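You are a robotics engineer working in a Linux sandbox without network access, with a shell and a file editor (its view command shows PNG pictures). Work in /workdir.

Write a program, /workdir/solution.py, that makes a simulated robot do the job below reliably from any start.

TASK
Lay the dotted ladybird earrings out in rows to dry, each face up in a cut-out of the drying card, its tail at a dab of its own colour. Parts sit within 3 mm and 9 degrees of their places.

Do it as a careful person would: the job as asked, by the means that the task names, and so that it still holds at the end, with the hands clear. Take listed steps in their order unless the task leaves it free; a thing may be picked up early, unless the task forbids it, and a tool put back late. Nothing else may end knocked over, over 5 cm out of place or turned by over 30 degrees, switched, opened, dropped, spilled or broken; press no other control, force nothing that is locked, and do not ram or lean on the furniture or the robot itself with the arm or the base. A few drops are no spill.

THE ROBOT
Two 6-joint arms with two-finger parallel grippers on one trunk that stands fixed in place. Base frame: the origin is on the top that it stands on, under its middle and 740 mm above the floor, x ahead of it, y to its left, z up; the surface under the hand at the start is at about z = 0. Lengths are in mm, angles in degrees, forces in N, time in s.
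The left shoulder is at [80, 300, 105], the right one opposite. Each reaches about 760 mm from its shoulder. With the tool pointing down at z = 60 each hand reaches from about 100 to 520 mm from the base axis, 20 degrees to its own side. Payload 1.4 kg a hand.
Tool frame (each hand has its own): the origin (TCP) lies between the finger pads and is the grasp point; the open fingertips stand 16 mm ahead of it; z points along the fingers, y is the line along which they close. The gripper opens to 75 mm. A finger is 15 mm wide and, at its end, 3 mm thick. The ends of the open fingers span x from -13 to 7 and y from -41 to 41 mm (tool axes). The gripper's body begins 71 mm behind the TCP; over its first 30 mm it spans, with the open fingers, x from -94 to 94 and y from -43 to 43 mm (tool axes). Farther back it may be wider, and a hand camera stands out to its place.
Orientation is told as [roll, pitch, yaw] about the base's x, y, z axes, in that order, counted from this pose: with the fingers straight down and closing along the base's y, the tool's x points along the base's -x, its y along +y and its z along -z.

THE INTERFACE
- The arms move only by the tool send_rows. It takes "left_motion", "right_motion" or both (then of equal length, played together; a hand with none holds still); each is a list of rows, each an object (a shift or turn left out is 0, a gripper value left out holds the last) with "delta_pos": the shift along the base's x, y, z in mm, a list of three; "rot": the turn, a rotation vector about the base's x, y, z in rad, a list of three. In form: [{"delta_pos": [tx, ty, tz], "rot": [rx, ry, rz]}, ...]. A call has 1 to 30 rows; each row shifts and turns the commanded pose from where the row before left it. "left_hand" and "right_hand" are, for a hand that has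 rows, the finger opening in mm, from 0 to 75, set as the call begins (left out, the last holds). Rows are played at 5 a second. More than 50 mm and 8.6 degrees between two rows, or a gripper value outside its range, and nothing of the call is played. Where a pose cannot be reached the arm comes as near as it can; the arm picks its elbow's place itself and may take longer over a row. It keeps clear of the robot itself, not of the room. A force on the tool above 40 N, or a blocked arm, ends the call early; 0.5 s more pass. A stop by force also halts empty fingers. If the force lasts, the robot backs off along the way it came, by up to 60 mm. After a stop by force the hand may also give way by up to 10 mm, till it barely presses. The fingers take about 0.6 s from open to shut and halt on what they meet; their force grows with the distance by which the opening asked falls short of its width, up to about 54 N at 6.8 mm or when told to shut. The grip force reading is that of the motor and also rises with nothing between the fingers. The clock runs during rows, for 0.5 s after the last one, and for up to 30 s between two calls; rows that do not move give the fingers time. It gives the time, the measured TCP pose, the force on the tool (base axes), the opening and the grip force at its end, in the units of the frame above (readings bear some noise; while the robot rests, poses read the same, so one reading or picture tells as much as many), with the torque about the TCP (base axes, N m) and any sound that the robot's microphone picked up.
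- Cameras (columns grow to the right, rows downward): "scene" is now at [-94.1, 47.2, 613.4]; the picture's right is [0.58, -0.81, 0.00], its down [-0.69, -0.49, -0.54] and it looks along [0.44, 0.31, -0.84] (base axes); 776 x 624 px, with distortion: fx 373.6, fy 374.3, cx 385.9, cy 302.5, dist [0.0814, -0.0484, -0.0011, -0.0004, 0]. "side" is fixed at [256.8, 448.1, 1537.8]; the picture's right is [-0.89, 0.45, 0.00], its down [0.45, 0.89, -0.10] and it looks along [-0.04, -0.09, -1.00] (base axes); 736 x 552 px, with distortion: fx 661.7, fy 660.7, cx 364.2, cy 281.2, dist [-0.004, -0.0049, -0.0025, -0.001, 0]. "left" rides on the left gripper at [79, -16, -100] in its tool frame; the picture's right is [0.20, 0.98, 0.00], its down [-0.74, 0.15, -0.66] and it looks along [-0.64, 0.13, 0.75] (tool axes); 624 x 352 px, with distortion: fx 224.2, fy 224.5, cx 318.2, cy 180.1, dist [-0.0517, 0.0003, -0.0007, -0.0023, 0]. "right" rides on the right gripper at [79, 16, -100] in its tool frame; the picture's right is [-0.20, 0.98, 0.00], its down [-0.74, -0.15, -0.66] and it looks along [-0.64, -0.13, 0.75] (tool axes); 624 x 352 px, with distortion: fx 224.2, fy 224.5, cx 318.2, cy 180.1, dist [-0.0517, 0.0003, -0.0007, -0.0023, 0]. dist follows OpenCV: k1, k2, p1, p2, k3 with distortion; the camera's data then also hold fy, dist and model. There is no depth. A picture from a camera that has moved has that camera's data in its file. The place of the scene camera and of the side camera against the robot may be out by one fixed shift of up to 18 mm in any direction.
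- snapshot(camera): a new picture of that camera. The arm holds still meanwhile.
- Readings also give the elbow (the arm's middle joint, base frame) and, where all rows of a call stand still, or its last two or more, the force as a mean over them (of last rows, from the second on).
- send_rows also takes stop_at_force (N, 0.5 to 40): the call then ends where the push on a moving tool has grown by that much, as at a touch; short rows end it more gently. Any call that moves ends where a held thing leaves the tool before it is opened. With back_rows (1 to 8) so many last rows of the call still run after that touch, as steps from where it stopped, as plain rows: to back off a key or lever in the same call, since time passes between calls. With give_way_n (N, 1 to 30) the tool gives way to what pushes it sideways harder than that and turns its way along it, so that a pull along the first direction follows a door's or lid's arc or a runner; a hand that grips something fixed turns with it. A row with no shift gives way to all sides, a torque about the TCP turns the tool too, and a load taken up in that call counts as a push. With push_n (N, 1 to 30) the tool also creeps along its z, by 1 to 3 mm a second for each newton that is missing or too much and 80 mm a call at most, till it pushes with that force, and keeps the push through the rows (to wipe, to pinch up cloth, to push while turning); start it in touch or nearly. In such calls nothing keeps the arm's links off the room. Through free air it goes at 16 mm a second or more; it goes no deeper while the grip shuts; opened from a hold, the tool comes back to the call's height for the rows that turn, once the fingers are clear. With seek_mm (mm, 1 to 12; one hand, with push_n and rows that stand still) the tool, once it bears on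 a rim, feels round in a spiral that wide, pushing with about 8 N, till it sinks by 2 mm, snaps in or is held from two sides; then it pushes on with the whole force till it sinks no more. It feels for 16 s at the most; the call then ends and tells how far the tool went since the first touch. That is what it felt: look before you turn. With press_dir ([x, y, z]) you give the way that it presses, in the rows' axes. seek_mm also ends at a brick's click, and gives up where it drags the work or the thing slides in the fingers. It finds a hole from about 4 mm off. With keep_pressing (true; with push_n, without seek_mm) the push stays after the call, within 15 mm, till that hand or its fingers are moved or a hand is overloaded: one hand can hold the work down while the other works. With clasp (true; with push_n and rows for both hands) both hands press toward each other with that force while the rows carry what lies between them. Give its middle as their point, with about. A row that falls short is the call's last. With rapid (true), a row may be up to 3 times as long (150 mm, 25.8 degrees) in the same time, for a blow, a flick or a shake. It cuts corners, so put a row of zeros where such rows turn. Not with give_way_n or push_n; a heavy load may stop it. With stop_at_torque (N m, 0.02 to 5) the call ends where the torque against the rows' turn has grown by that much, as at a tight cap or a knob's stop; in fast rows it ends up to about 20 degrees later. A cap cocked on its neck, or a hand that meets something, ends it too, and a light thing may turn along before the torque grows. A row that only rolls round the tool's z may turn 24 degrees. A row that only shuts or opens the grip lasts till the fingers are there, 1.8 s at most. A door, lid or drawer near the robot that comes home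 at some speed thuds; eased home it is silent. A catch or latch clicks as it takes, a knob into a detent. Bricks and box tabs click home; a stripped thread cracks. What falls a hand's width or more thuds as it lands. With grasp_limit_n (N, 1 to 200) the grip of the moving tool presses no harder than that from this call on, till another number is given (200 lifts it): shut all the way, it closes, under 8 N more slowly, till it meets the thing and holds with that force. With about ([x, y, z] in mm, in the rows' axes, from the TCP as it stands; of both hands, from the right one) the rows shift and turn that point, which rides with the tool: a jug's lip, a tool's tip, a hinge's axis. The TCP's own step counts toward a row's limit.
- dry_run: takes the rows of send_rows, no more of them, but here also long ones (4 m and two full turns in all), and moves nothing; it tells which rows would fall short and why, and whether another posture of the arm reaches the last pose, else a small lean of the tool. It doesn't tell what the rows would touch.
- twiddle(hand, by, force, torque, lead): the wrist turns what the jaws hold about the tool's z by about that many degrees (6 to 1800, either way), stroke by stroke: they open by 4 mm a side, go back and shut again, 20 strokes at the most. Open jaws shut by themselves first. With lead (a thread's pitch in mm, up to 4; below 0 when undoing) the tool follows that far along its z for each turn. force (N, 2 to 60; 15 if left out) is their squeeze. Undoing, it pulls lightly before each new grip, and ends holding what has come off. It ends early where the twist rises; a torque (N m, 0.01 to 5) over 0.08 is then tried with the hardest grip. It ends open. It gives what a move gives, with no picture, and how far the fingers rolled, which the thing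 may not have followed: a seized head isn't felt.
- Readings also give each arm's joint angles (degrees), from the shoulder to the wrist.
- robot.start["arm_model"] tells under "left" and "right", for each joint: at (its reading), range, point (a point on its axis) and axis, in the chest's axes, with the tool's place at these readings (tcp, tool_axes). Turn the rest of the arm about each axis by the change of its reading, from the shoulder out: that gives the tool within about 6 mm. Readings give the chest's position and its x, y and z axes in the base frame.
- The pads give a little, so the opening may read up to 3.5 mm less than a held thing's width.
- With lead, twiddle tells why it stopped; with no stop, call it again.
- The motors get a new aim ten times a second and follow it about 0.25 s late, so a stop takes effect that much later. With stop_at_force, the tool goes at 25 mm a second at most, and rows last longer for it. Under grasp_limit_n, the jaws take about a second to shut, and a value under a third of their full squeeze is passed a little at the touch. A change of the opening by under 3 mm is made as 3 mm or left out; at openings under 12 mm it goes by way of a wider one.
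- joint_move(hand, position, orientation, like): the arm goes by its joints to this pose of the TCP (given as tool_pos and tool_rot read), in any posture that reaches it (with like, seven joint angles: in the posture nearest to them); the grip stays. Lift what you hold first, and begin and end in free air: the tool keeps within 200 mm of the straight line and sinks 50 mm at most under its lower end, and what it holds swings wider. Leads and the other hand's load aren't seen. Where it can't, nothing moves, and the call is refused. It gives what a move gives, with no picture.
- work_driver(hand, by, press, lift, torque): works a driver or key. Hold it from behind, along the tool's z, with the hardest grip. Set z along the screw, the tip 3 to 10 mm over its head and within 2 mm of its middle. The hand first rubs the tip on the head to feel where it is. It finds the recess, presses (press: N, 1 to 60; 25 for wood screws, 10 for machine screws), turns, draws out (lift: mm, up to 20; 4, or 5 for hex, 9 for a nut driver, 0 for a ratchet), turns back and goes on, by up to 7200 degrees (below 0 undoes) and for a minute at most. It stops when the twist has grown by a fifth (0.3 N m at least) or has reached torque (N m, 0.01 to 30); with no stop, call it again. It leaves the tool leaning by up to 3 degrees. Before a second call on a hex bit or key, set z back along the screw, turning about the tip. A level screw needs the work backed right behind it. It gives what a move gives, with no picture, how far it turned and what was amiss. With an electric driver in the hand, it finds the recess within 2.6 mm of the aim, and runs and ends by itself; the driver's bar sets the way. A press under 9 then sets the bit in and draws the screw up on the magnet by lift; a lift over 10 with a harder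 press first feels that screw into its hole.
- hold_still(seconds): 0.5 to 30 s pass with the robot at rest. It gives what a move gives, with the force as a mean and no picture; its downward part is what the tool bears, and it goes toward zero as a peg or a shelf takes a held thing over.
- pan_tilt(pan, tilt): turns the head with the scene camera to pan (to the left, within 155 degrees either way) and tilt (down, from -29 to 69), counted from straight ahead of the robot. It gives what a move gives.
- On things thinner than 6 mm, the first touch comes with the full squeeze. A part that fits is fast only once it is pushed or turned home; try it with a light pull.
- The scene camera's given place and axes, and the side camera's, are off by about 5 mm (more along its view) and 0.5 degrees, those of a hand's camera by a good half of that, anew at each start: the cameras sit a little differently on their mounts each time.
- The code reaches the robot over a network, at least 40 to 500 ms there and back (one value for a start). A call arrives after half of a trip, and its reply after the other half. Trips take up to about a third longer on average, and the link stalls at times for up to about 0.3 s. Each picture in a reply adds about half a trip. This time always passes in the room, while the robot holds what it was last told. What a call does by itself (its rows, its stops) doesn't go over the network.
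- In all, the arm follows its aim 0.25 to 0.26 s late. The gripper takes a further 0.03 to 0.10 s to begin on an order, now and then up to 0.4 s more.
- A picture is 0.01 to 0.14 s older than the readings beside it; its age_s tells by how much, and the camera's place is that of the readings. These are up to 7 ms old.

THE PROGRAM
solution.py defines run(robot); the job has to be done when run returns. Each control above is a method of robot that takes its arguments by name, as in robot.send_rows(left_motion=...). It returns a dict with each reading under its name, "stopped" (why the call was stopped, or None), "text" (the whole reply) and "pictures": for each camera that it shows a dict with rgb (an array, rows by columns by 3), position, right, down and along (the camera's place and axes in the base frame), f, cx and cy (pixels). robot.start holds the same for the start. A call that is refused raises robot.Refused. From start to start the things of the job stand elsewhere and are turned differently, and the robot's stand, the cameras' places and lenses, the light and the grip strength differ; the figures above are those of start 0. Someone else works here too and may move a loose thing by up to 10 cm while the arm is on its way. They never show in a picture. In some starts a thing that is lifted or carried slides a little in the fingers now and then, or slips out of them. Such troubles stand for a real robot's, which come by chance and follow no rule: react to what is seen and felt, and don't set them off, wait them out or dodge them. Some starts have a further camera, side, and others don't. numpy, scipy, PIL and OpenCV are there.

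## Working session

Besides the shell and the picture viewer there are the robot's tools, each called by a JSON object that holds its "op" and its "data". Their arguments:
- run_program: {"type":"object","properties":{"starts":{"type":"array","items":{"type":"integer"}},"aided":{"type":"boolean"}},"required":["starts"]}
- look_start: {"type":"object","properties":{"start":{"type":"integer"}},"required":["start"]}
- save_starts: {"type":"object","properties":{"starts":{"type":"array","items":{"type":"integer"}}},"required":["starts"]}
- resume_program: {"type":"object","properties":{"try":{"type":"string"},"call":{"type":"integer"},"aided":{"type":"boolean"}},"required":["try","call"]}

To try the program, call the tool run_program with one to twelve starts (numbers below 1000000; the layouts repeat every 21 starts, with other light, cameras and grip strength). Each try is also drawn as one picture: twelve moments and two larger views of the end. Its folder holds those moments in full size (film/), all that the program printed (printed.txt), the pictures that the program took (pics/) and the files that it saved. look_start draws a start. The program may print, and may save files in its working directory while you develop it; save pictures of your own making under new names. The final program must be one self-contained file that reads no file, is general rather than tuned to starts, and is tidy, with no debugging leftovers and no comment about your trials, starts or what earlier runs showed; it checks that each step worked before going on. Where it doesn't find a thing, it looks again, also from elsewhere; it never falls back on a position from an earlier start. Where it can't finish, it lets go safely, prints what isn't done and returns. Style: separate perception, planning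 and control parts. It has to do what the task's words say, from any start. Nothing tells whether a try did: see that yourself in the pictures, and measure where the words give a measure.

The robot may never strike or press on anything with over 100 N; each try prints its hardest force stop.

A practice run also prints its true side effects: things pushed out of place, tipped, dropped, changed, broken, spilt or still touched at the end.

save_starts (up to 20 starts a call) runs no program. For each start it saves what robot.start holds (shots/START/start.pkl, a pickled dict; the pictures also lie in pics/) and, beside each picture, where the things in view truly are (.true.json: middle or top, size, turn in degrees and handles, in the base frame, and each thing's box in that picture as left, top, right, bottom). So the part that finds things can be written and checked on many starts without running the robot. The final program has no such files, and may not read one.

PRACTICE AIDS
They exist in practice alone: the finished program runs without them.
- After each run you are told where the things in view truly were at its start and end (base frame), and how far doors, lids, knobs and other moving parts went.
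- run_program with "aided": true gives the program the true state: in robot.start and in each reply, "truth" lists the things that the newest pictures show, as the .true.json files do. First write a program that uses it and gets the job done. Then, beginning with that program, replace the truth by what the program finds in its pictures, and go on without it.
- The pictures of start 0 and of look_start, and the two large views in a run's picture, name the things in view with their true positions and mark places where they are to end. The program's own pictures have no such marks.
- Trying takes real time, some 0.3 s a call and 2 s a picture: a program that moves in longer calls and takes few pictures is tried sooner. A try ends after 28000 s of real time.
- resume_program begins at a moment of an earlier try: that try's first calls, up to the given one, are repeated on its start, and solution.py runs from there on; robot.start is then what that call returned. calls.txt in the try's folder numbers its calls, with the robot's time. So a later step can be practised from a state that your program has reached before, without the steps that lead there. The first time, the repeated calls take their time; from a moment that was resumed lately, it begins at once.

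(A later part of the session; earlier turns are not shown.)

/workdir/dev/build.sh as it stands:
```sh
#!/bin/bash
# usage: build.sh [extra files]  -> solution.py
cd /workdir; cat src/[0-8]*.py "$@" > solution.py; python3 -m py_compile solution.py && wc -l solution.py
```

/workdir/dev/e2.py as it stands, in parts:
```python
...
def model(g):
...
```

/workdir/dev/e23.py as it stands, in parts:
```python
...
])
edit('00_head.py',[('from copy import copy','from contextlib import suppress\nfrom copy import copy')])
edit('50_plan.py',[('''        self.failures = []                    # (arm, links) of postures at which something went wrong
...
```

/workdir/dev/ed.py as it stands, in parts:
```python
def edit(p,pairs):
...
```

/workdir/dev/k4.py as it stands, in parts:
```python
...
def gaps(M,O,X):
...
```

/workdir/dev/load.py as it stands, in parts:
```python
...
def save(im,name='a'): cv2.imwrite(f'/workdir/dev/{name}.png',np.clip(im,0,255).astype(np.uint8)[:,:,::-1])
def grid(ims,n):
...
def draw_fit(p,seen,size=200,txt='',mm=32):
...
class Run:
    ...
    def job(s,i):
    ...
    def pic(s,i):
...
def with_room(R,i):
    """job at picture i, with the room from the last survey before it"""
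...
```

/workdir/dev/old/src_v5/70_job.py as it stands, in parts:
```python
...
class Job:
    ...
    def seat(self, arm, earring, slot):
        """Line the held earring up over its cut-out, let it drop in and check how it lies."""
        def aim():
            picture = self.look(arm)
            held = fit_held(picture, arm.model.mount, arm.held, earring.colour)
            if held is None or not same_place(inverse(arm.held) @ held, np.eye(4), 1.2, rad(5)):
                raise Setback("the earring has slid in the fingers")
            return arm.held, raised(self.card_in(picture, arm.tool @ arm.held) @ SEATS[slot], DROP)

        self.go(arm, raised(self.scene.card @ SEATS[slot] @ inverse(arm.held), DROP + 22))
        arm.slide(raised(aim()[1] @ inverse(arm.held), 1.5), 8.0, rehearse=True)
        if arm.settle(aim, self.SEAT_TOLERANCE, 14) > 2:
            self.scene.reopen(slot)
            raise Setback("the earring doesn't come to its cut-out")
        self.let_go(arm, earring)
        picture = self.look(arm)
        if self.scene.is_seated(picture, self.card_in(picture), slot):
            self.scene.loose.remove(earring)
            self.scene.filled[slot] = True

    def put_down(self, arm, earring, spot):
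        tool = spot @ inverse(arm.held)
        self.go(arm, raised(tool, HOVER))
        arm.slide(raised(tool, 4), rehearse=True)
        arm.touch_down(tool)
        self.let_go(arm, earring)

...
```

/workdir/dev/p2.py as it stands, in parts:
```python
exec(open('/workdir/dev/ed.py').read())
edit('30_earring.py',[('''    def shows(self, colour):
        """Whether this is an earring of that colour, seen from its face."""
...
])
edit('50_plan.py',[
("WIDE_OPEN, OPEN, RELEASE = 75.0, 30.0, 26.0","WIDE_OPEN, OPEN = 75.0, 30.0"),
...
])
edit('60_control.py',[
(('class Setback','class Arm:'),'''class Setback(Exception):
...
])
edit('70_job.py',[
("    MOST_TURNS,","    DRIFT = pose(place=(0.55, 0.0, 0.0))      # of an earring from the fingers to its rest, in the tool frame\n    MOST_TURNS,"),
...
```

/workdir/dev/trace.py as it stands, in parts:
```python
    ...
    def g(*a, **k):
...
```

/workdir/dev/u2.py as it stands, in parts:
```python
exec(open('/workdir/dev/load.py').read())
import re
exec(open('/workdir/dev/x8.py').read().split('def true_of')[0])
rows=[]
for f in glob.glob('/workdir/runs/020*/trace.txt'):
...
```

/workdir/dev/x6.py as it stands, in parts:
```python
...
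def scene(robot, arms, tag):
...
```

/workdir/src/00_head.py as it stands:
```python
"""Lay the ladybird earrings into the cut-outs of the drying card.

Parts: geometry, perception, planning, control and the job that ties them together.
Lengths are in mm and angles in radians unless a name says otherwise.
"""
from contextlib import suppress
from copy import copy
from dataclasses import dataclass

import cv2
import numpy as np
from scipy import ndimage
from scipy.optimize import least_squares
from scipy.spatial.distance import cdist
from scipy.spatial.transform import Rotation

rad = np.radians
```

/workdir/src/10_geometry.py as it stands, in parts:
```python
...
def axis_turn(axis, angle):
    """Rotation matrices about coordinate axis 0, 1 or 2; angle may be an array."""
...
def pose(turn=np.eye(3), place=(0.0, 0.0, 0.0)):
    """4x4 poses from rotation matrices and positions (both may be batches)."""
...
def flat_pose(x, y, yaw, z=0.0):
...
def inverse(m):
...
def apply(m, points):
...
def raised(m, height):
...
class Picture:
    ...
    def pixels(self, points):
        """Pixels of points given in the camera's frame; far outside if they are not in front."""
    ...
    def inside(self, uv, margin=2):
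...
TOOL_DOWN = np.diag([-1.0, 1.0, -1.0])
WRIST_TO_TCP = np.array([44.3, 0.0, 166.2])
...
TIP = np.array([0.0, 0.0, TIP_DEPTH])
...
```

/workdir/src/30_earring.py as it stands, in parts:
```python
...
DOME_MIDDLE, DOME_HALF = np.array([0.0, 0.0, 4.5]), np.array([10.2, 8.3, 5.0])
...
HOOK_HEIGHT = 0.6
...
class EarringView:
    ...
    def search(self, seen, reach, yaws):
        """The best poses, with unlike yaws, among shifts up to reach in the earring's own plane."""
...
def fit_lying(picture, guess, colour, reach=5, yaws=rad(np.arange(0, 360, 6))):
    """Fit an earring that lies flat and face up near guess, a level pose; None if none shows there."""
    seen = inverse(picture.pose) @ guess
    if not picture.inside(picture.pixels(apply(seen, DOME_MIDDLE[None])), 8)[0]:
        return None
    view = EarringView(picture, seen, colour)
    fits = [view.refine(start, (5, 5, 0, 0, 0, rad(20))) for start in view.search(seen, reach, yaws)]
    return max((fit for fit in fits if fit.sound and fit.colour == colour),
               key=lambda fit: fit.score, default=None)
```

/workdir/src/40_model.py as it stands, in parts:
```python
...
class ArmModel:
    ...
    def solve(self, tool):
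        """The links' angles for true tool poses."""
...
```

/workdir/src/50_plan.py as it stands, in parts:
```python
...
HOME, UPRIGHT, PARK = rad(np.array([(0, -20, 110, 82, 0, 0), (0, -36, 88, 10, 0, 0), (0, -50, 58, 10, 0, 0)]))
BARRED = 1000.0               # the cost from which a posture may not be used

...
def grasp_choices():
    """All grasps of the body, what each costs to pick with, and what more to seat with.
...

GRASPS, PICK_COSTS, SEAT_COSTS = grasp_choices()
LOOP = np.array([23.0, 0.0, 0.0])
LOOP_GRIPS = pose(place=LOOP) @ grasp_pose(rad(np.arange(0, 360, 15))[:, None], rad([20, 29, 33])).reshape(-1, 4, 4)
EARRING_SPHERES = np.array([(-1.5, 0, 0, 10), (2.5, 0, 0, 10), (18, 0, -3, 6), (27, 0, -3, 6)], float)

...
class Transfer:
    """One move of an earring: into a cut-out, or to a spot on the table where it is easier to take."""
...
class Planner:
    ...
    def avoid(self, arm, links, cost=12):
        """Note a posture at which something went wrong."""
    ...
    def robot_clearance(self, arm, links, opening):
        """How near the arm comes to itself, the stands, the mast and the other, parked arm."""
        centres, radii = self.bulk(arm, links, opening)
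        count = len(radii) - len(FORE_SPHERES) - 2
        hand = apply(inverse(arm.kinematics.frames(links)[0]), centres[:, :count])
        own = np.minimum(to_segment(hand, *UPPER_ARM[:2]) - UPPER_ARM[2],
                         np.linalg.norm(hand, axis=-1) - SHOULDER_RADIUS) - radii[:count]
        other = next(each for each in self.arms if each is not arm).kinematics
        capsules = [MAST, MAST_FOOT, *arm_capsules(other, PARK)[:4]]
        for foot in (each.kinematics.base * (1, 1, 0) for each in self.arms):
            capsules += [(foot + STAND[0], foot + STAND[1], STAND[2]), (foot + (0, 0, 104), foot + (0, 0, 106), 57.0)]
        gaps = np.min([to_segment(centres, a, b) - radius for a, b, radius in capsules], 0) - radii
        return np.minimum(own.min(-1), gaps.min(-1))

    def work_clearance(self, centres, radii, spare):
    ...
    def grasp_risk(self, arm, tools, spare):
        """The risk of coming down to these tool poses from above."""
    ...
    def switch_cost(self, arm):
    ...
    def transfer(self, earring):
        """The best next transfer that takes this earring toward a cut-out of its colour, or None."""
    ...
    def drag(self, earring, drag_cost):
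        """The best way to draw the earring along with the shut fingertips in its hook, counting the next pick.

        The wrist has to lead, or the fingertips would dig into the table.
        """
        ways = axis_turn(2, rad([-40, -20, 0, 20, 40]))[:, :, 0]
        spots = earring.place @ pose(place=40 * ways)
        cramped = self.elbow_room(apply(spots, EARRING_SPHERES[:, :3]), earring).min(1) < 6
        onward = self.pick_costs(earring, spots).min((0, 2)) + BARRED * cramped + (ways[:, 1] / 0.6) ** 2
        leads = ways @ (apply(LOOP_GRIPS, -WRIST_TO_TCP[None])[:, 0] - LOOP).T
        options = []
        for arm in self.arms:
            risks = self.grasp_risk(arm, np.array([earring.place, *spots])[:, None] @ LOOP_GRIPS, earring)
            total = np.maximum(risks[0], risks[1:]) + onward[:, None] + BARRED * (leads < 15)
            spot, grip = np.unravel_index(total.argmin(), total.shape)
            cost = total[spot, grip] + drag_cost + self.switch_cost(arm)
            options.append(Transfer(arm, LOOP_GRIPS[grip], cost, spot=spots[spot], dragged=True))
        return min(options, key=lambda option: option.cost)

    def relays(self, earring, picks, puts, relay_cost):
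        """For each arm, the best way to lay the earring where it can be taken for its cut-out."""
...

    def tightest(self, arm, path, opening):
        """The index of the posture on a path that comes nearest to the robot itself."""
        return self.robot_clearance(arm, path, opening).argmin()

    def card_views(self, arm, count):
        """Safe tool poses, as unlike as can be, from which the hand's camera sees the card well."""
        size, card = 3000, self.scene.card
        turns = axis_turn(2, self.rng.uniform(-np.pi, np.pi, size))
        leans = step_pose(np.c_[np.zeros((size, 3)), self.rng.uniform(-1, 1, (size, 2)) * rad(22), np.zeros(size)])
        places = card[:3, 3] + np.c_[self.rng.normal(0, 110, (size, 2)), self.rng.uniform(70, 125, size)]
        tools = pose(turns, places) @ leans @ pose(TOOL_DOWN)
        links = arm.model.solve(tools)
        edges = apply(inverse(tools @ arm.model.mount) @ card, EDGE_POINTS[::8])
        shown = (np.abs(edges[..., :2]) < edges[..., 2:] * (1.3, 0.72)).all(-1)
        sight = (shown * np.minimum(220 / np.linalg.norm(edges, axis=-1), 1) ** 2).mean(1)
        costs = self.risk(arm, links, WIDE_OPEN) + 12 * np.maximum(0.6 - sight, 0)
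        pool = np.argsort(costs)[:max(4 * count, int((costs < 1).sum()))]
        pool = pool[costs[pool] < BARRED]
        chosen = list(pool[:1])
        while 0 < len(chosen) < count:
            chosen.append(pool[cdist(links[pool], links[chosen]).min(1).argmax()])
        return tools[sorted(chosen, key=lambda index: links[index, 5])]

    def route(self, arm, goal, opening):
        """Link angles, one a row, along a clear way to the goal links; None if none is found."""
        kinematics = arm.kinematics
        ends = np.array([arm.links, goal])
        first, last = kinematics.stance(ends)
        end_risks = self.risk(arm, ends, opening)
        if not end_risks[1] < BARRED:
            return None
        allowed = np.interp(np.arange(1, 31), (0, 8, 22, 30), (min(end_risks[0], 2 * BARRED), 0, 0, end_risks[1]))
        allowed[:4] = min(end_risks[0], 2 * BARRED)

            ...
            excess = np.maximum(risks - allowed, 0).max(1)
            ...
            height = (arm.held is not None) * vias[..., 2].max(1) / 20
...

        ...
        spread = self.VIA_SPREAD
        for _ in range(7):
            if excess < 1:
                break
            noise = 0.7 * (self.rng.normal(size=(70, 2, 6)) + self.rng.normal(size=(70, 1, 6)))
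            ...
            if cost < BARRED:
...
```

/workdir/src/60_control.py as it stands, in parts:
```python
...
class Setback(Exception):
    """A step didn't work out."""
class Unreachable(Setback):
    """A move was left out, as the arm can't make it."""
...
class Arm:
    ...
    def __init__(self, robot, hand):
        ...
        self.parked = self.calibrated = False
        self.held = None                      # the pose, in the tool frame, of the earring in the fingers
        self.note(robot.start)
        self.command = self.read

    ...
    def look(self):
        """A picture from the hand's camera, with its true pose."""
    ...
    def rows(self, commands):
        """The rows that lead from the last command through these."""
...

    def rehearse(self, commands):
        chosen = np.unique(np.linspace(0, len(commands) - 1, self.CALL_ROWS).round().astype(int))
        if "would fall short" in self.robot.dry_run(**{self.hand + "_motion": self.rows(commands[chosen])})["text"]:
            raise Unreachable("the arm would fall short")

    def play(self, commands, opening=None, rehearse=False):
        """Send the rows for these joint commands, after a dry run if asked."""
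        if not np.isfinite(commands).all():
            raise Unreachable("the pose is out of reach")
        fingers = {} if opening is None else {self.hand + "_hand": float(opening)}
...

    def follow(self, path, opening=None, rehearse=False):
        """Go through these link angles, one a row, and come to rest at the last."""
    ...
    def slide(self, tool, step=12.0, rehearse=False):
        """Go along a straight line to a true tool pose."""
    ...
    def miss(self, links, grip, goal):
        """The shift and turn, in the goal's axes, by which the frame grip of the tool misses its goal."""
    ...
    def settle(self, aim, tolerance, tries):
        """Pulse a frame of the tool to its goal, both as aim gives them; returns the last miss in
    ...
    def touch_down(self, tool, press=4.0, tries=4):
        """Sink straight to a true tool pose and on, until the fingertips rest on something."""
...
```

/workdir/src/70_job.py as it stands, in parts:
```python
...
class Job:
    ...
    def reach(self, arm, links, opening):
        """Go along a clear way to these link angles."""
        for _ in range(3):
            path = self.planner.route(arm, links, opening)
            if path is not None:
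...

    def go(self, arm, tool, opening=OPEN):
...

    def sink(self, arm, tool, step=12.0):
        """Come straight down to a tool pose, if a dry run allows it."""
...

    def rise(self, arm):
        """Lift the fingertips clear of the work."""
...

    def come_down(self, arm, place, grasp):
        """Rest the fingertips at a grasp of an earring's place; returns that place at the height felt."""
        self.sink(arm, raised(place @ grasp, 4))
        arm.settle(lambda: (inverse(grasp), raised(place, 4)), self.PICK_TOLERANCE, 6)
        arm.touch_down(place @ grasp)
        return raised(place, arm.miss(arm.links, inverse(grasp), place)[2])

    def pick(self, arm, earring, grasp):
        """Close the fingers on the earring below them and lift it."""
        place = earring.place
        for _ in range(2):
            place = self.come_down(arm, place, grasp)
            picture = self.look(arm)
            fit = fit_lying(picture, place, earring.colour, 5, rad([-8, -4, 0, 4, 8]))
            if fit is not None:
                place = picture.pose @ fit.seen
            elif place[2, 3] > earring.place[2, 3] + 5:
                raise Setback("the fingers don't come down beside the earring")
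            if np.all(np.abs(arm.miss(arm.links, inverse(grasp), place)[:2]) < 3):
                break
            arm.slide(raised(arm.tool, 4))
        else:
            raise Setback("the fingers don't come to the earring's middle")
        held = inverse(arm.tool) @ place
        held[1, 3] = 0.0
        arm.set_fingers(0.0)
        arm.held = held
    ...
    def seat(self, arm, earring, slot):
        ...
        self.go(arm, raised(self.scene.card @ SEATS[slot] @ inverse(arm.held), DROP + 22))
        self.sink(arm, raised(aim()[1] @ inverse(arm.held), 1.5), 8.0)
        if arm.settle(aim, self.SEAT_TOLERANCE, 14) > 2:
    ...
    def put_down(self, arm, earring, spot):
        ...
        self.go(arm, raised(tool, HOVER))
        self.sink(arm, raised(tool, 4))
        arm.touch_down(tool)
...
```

```bash
cd /workdir; cat dev/u5.py; for s in 6 14 15; do echo == $s; grep -B7 -A1 "! pick" runs/021_start$s/trace.txt | cut -c1-190; done
```

```text
exec(open('/workdir/dev/load.py').read())
ims=[]
for s,I in ((0,(68,69)),(3,(171,172)),(6,(247,248)),(10,(107,108)),(14,(188,189,195,196,202,203)),(15,(67,68))):
    R=Run('021_start%d'%s)
    for i in I:
        p=R.pic(i);a=p.arm;tip=apply(a.tool,TIP[None])[0];e=min(p.job.scene.loose,key=lambda e:np.linalg.norm(e.place[:2,3]-tip[:2]))
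        pl=raised(e.place,tip[2]-0 if tip[2]<9 else 0)
        f=fit_lying(p,pl,e.colour,5,rad([-8,-4,0,4,8]))
        seen=f.seen if f else inverse(p.pose)@pl
        d=pose_step(inverse(e.place)@p.pose@seen)
        ims.append(draw_fit(p,seen,230,'%d:%d %s\nd %s\ntip %s op%.0f'%(s,i,'p%.2f s%.2f'%(f.pattern,f.score) if f else 'none',d[:3].round(1),apply(inverse(e.place),tip[None])[0].round(1),a.opening)))
save(grid(ims,8))
== 6
 785 p244  1270s   inspect white(465 -228 0 0°) h0
 788 p245  1276s    find_earring -> True white(461 -225 0 172°)c h0 0.2s
 788 p245  1276s   transfer -> T[right g(180,-45) cost 11.7 slot None spot (260 -160 0 144°)] 0.5s
 791 p246  1284s   find_earring -> True white(462 -227 0 171°)c h0 0.2s
 791 p246  1284s   pick right white(462 -227 0 171°) h1 (8 -0 16 -0°)
 794 p246  1289s    settle 1 [ 0.93  2.3  -0.27  0.15 -0.36 -0.1 ] [ 1.43 -0.78  0.18 -0.51 -0.47  0.51]
 800 p247  1297s    settle 0 [ 0.23 -0.77  1.54 -0.37  0.22  0.17] [ 0.23 -0.77  1.54 -0.37  0.22  0.17]
 804 p248  1303s    ! pick Setback("the fingers don't come to the earring's middle")
 804 p248  1303s   empty_hand right white(462 -227 0 171°) h2
== 14
  62 p 17   132s  lay_out 0
  62 p 17   132s   inspect red(28 170 0 0°) h0
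  65 p 18   137s    find_earring -> True red(26 170 0 -51°)c h0 0.3s
  65 p 18   137s   transfer -> T[left g(-0,20) cost 10.2 slot 12 spot False] 0.4s
  68 p 19   144s   find_earring -> True red(26 169 0 -51°)c h0 0.2s
  68 p 19   144s   pick left red(26 169 0 -51°) h1 (1 0 17 180°)
  70 p 19   146s    REPLY send_rows (None, ['left_ft_force: [-1.5, -0.3, 2.7]', 'left_finger_force: 0.1', "left hand out of reach, approached as far as the arm can: row 3 (row 3: the arm wou
  70 p 19   146s    ! pick Halted('the arm fell short')
  70 p 19   146s   empty_hand left red(26 169 0 -51°) h2
--
 594 p185   904s   inspect white(505 710 0 0°) h0
 598 p186   914s    find_earring -> True white(503 710 0 20°)c h0 0.2s
 598 p186   914s   transfer -> T[left g(13,-38) cost 20.8 slot None spot (140 500 0 96°)] 0.4s
 601 p187   922s   find_earring -> True white(500 707 0 20°)c h0 0.2s
 601 p187   922s   pick left white(500 707 0 20°) h1 (-6 -1 16 -167°)
 606 p187   929s    settle 3 [ 0.02 -1.37 -4.75  0.05  0.43  0.19] [-0.43 -0.08  1.11  0.58  0.87  0.57]
 618 p188   944s    settle 6 [ 1.45 -2.57 -4.58 -0.36  0.55 -0.04] [-0.62 -0.51 -4.05  0.52  1.12  0.4 ]
 623 p189   952s    ! pick Setback("the fingers don't come to the earring's middle")
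 623 p189   952s   empty_hand left white(500 707 0 20°) h2
--
 634 p192   974s   inspect white(500 707 0 20°) h2
 640 p193   993s    find_earring -> True white(504 709 0 20°)c h2 0.2s
 640 p193   993s   transfer -> T[left g(-0,-45) cost 29.6 slot None spot (140 500 0 96°)] 0.4s
 644 p194  1003s   find_earring -> True white(499 708 0 21°)c h2 0.2s
 644 p194  1003s   pick left white(499 708 0 21°) h3 (-8 0 16 180°)
 650 p194  1012s    settle 4 [ 0.09 -2.7   3.33  0.38 -0.1  -0.42] [ 0.21  0.17  2.44  0.93 -0.04  0.68]
 657 p195  1021s    settle 0 [-0.71 -0.27 -1.37 -0.2   0.06  0.07] [-0.71 -0.27 -1.37 -0.2   0.06  0.07]
 661 p196  1026s    ! pick Setback("the fingers don't come to the earring's middle")
 661 p196  1026s   empty_hand left white(499 708 0 21°) h4
--
 672 p199  1048s   inspect white(499 708 0 21°) h4
 678 p200  1067s    find_earring -> True white(505 703 0 24°)c h4 0.2s
 678 p200  1067s   transfer -> T[left g(-0,-45) cost 41.8 slot None spot (140 500 0 96°)] 0.4s
 681 p201  1075s   find_earring -> True white(501 701 0 24°)c h4 0.2s
 681 p201  1075s   pick left white(501 701 0 24°) h5 (-8 0 16 180°)
 683 p201  1078s    settle 0 [-0.14 -0.79  1.26 -0.22  0.1  -0.01] [-0.14 -0.79  1.26 -0.22  0.1  -0.01]
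 690 p202  1087s    settle 0 [ 0.05 -1.24  0.75  0.04 -0.18 -0.07] [ 0.05 -1.24  0.75  0.04 -0.18 -0.07]
 694 p203  1092s    ! pick Setback("the fingers don't come to the earring's middle")
 694 p203  1092s   empty_hand left white(501 701 0 24°) h6
== 15
 210 p 64   299s   inspect yellow(450 102 0 0°) h0
 214 p 65   307s    find_earring -> True yellow(450 101 0 -84°)c h0 0.3s
 214 p 65   307s   transfer -> T[right g(78,-45) cost 23.8 slot None spot (120 -80 0 48°)] 0.6s
 218 p 66   316s   find_earring -> True yellow(450 99 0 -87°)c h0 0.2s
 218 p 66   316s   pick right yellow(450 99 0 -87°) h1 (-2 -8 16 -102°)
 220 p 66   319s    settle 0 [-0.28 -0.48 -2.06 -0.32 -0.32 -0.09] [-0.28 -0.48 -2.06 -0.32 -0.32 -0.09]
 227 p 67   327s    settle 1 [ 2.52 -2.08 -6.05 -0.3  -0.75 -0.1 ] [-0.69  0.39 -0.96  0.55  0.07 -0.  ]
 231 p 68   332s    ! pick Setback("the fingers didn't close on the earring")
 231 p 68   332s   empty_hand right yellow(450 99 0 -87°) h2
```

```bash
cd /workdir; cat > dev/u6.py <<'E'
exec(open('/workdir/dev/load.py').read())
ims=[]
for s,I in ((6,246),(14,187),(14,194),(14,201),(15,66)):
    R=Run('021_start%d'%s);h=R.pic(I);ims.append(cv2.resize(h.rgb[60:300,190:430],(300,300)))
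    for i in (I+1,I+2):
        p=R.pic(i);a=p.arm;tip=apply(a.tool,TIP[None])[0];e=min(p.job.scene.loose,key=lambda e:np.linalg.norm(e.place[:2,3]-tip[:2]))
        low=apply(a.tool,np.array([(x,y,16) for x in(-6.2,6) for y in (-16,16)]))[:,2].min()
        eye=h.pose[:3,3];pl=e.place.copy();pl[:3,3]=eye+(pl[:3,3]+(0,0,7)-eye)*(eye[2]-7-low)/(eye[2]-7)-(0,0,7)
        for nm,q in (('up',raised(e.place,low)),('ray',pl)):
            ims.append(draw_fit(p,inverse(p.pose)@q,300,'%d:%d %s low %.1f\ntip %s'%(s,i,nm,low,apply(inverse(q),tip[None])[0].round(1))))
save(grid(ims,5))
E
python3 dev/u6.py
```

```text
(no output)
```

View /workdir/dev/a.png

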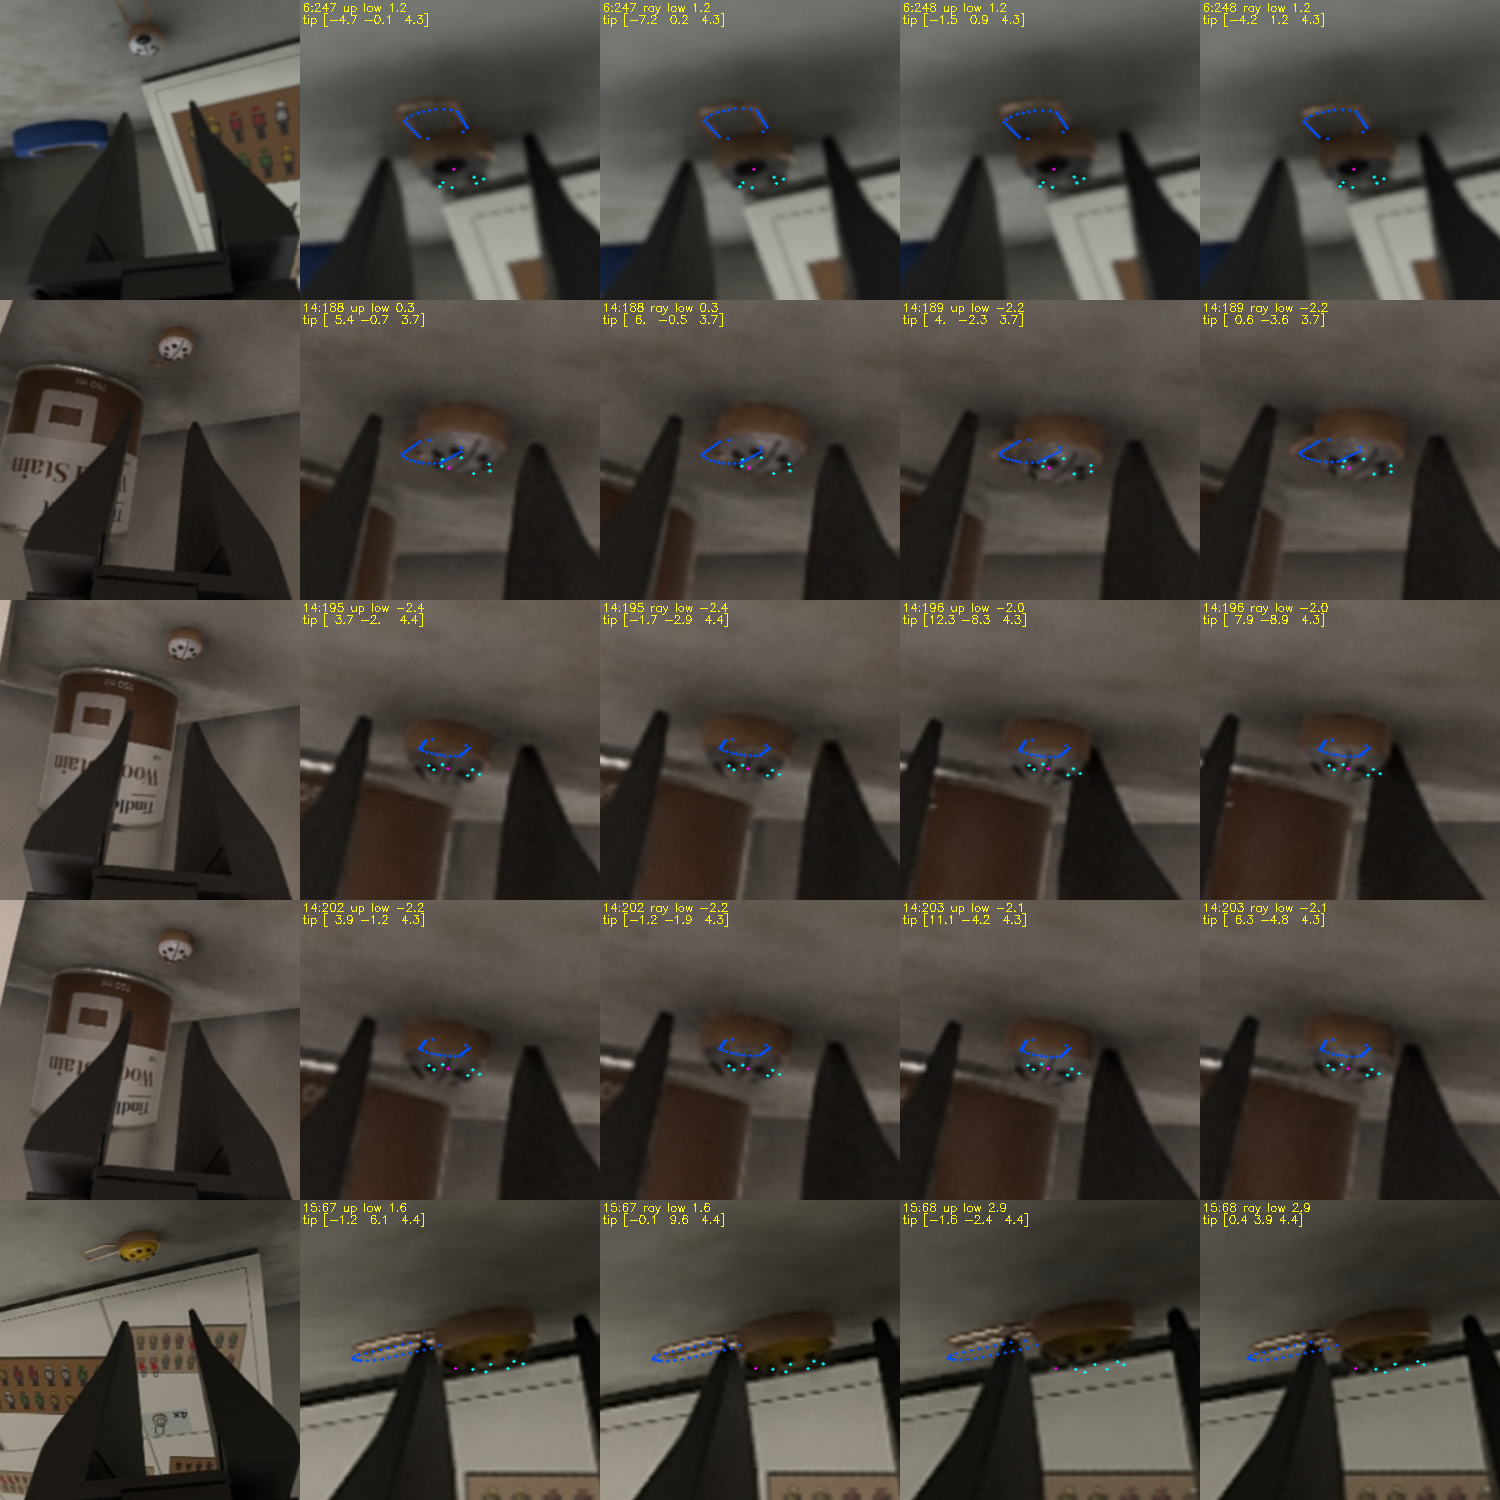

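```bash
cd /workdir; cp -r src dev/old/src_v6; cat > dev/p3.py <<'E'
exec(open('/workdir/dev/ed.py').read())
edit('00_head.py',[("from contextlib import suppress\n","import re\nfrom contextlib import suppress\n")])
edit('30_earring.py',[('''    """Fit an earring that lies flat and face up near guess, a level pose; None if none shows there."""
    seen = inverse(picture.pose) @ guess
    if not picture.inside(picture.pixels(apply(seen, DOME_MIDDLE[None])), 8)[0]:
        return None
''','''    """Fit an earring that lies flat and face up near guess, a level pose.

    None if none shows there, or if the place is seen too nearly edge on.
    """
    seen = inverse(picture.pose) @ guess
    eye = inverse(seen)[:3, 3]
    if eye[2] < 0.37 * np.linalg.norm(eye) or not picture.inside(picture.pixels(apply(seen, DOME_MIDDLE[None])), 8)[0]:
        return None
''')])
edit('50_plan.py',[
(("GRASPS, PICK_COSTS, SEAT_COSTS = grasp_choices()","EARRING_SPHERES ="),'''def loop_choices():
    """All ways to stand the shut fingertips in the hook's loop, what each costs, and where it puts the wrist."""
    turn, pitch, lean = (grid.ravel() for grid in np.meshgrid(
        np.arange(0, 360, 15), (0, 10, 20, 29, 33), (0, 10, -10, 20, -20, 30, -30)))
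    axes = pose(axis_turn(2, rad(turn)) @ axis_turn(1, rad(pitch)) @ axis_turn(0, rad(lean)) @ TOOL_DOWN)
    ends = apply(axes, TIP + np.mgrid[-6.2:6:25j, -3:3:13j, 0:1].reshape(3, -1).T)
    below_wire = ends[..., 2:] < ends[..., 2:].min(1, keepdims=True) + 2 * HOOK_HEIGHT
    least, most = np.where(below_wire, ends, np.inf).min(1), np.where(below_wire, ends, -np.inf).max(1)
    grips = pose(place=LOOP - np.c_[(least + most)[:, :2] / 2, least[:, 2]]) @ axes
    length, width, _ = (most - least).T
    costs = (lean / 14) ** 2 + (np.maximum(width - 6, 0) / 0.7) ** 2 + (np.maximum(length - 7, 0) / 3) ** 2
    usable = costs < 7
    return grips[usable], costs[usable], apply(grips[usable], -WRIST_TO_TCP[None])[:, 0] - LOOP


GRASPS, PICK_COSTS, SEAT_COSTS = grasp_choices()
LOOP_GRIPS, LOOP_COSTS, LOOP_WRISTS = loop_choices()
'''),
("BARRED = 1000.0 ","LOOP = np.array([23.5, 0.0, 0.0])\nBARRED = 1000.0 "),
('''        """How near the arm comes to itself, the stands, the mast and the other, parked arm."""
''','''        """How near the arm comes to itself, the stands, the mast and the other, parked arm.

        Round the postures that dry runs have refused, it is taken to come that much nearer.
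        """
        asked, links = len(links), np.vstack([links, *arm.refused])
'''),
('''        return np.minimum(own.min(-1), gaps.min(-1))
''','''        clearance, overrated = np.split(np.minimum(own.min(-1), gaps.min(-1)), [asked])
        likeness = np.exp(-(cdist(links[:asked], links[asked:]) / rad(14)) ** 2)
        return clearance - (likeness * (overrated + 8)).max(1, initial=0)
'''),
(('''        leads = ways @''','''        return min(options, key=lambda option: option.cost)

    def relays'''),'''        trailing = ways @ LOOP_WRISTS.T < 15
        options = []
        for arm in self.arms:
            first = self.grasp_risk(arm, earring.place @ LOOP_GRIPS, earring)
            best = np.argsort(first + LOOP_COSTS + BARRED * trailing.all(0))[:40]
            risks = np.maximum(first[best], self.grasp_risk(arm, spots[:, None] @ LOOP_GRIPS[best], earring))
            total = risks + LOOP_COSTS[best] + onward[:, None] + BARRED * trailing[:, best]
            spot, grip = np.unravel_index(total.argmin(), total.shape)
            cost = total[spot, grip] + drag_cost + self.switch_cost(arm)
            options.append(Transfer(arm, LOOP_GRIPS[best[grip]], cost, spot=spots[spot], dragged=True))
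'''),
(("    def tightest(","    def card_views"),""),
('''    def route(self, arm, goal, opening):
        """Link angles, one a row, along a clear way to the goal links; None if none is found."""
''','''    def route(self, arm, goal, opening, least_rounds):
        """Link angles, one a row, along a clear way to the goal links; None if none is found."""
'''),
('''        for _ in range(7):
            if excess < 1:
''','''        for rounds in range(7):
            if excess < 1 and rounds >= least_rounds:
'''),
])
edit('60_control.py',[
('''        self.held = None                      # the pose, in the tool frame, of the earring in the fingers
''','''        self.held = None                      # the pose, in the tool frame, of the earring in the fingers
        self.refused = []                     # the postures that dry runs have refused
'''),
(("    def rehearse(","    def play("),'''    def rehearse(self, commands):
        commands = commands[np.unique(np.linspace(0, len(commands) - 1, self.CALL_ROWS).round().astype(int))]
        reply = self.robot.dry_run(**{self.hand + "_motion": self.rows(commands)})
        short = re.search(r"would fall short\\D*(\\d+)", reply["text"])
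        if short:
            self.refused.append(commands[:max(int(short[1]), 1)][-1])
            raise Unreachable("the arm would fall short")

'''),
])
edit('70_job.py',[
(("        for _ in range(3):\n            path = self.planner.route","    def go("),'''        for least_rounds in (0, 3, 6):
            path = self.planner.route(arm, links, opening, least_rounds)
            if path is not None:
                with suppress(Unreachable):
                    return arm.follow(path, opening if arm.held is None else None, rehearse=True)
        self.planner.avoid(arm, links)
        raise Unreachable("no clear way was found")

'''),
(("    def sink(","    def rise("),""),
(("    def come_down(","        held = inverse(arm.tool) @ place"),'''    def come_down(self, arm, place, grasp):
        """Rest the fingertips at a grasp of an earring's place; returns how much higher the table is felt."""
        arm.slide(raised(place @ grasp, 4), rehearse=True)
        arm.settle(lambda: (inverse(grasp), raised(place, 4)), self.PICK_TOLERANCE, 6)
        arm.touch_down(place @ grasp)
        return arm.miss(arm.links, inverse(grasp), place)[2]

    def pick(self, arm, earring, grasp):
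        """Close the fingers on the earring below them and lift it."""
        place, lead = earring.place, np.eye(4)
        for play in (3.0, 4.0):
            aim = place @ lead
            place = raised(place, self.come_down(arm, aim, grasp))
            picture = self.look(arm)
            fit = fit_lying(picture, place, earring.colour, 5, rad([-8, -4, 0, 4, 8]))
            if fit is not None:
                place = picture.pose @ fit.seen
            elif place[2, 3] > earring.place[2, 3] + 5:
                raise Setback("the fingers don't come down beside the earring")
            if np.all(np.abs(arm.miss(arm.links, inverse(grasp), place)[:2]) < play):
                break
            lead = flat_pose(*-0.6 * arm.miss(arm.links, inverse(grasp), aim)[:2], 0.0)
            arm.slide(raised(arm.tool, 4))
        else:
            raise Setback("the fingers don't come to the earring's middle")
'''),
("        self.sink(arm, raised(aim()[1] @ inverse(arm.held), 1.5), 8.0)","        arm.slide(raised(aim()[1] @ inverse(arm.held), 1.5), 8.0, rehearse=True)"),
("        self.sink(arm, raised(tool, 4))","        arm.slide(raised(tool, 4), rehearse=True)"),
])
E
python3 dev/p3.py; cat > dev/h11.py <<'E'
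exec(open('/workdir/dev/load.py').read())
print(len(LOOP_GRIPS),np.histogram(LOOP_COSTS,range(8))[0])
R=Run('021_start19');job=with_room(R,72);pl=job.planner;a=job.arms[1];e=[x for x in job.scene.loose if x.colour==0][0]
def nm(g):
    m=g[:3,:3]@TOOL_DOWN;return Rotation.from_matrix(m).as_euler('ZYX',degrees=True).round()
for k in range(4):
    t=time.time();x=pl.transfer(e);print(x.dragged,nm(x.grasp),x.cost,x.spot[:2,3],time.time()-t)
    a.refused.append(a.model.solve(e.place@x.grasp))
E
python3 dev/h11.py
```

```text
662 [236  12 176  10 192  24  12]
True [45. 20. 20.] 17.06630997391853 [ 148.5  -352.41] 0.250333309173584
True [-30.  10. -30.] 20.591661163265062 [ 150.69 -325.14] 0.24074840545654297
True [45. 10. 30.] 20.932671893291733 [ 150.69 -325.14] 0.25049805641174316
True [60. 29. 10.] 21.37262272615249 [ 148.5  -352.41] 0.24039316177368164
```

```bash
cd /workdir; dev/build.sh dev/trace.py; python3 dev/h8.py 19 8 14 1 9 12 17 18 2>&1 | cut -c1-150
```

```text
2257 solution.py
== 19
   r [ 114. -337.] -3 view 2.9 risk 0.0 | pick 1044.5 right DRAG(23,21) cost 15.2 slot None spot [ 151. -352.]
   relays 2 time view 0.08 transfer 0.17 max 0.44
== 8
   y [ 37. 190.] -94 view 2.7 risk 0.0 | pick 1020.0 left DRAG(33,20) cost 13.3 slot None spot [ 47. 152.]
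   relays 2 time view 0.08 transfer 0.20 max 0.47
== 14
   w [505. 709.] 20 view 10.7 risk 0.0 | pick 15.7 left g(13,-38) cost 21.4 slot None spot [140. 500.]
   relays 3 time view 0.08 transfer 0.16 max 0.42
== 1
   relays 4 time view 0.08 transfer 0.20 max 0.51
== 9
   relays 2 time view 0.10 transfer 0.21 max 0.44
== 12
   y [121. 418.] 171 view 2.6 risk 0.5 | pick 2.1 left g(-167,10) cost 3.0 slot 14 spot False
   relays 3 time view 0.09 transfer 0.19 max 0.37
== 17
   relays 0 time view 0.09 transfer 0.17 max 0.43
== 18
   y [461. 206.] 119 view 6.3 risk 0.0 | pick 9.5 left g(180,-45) cost 16.9 slot None spot [180.  80.]
   relays 3 time view 0.09 transfer 0.20 max 0.50
```

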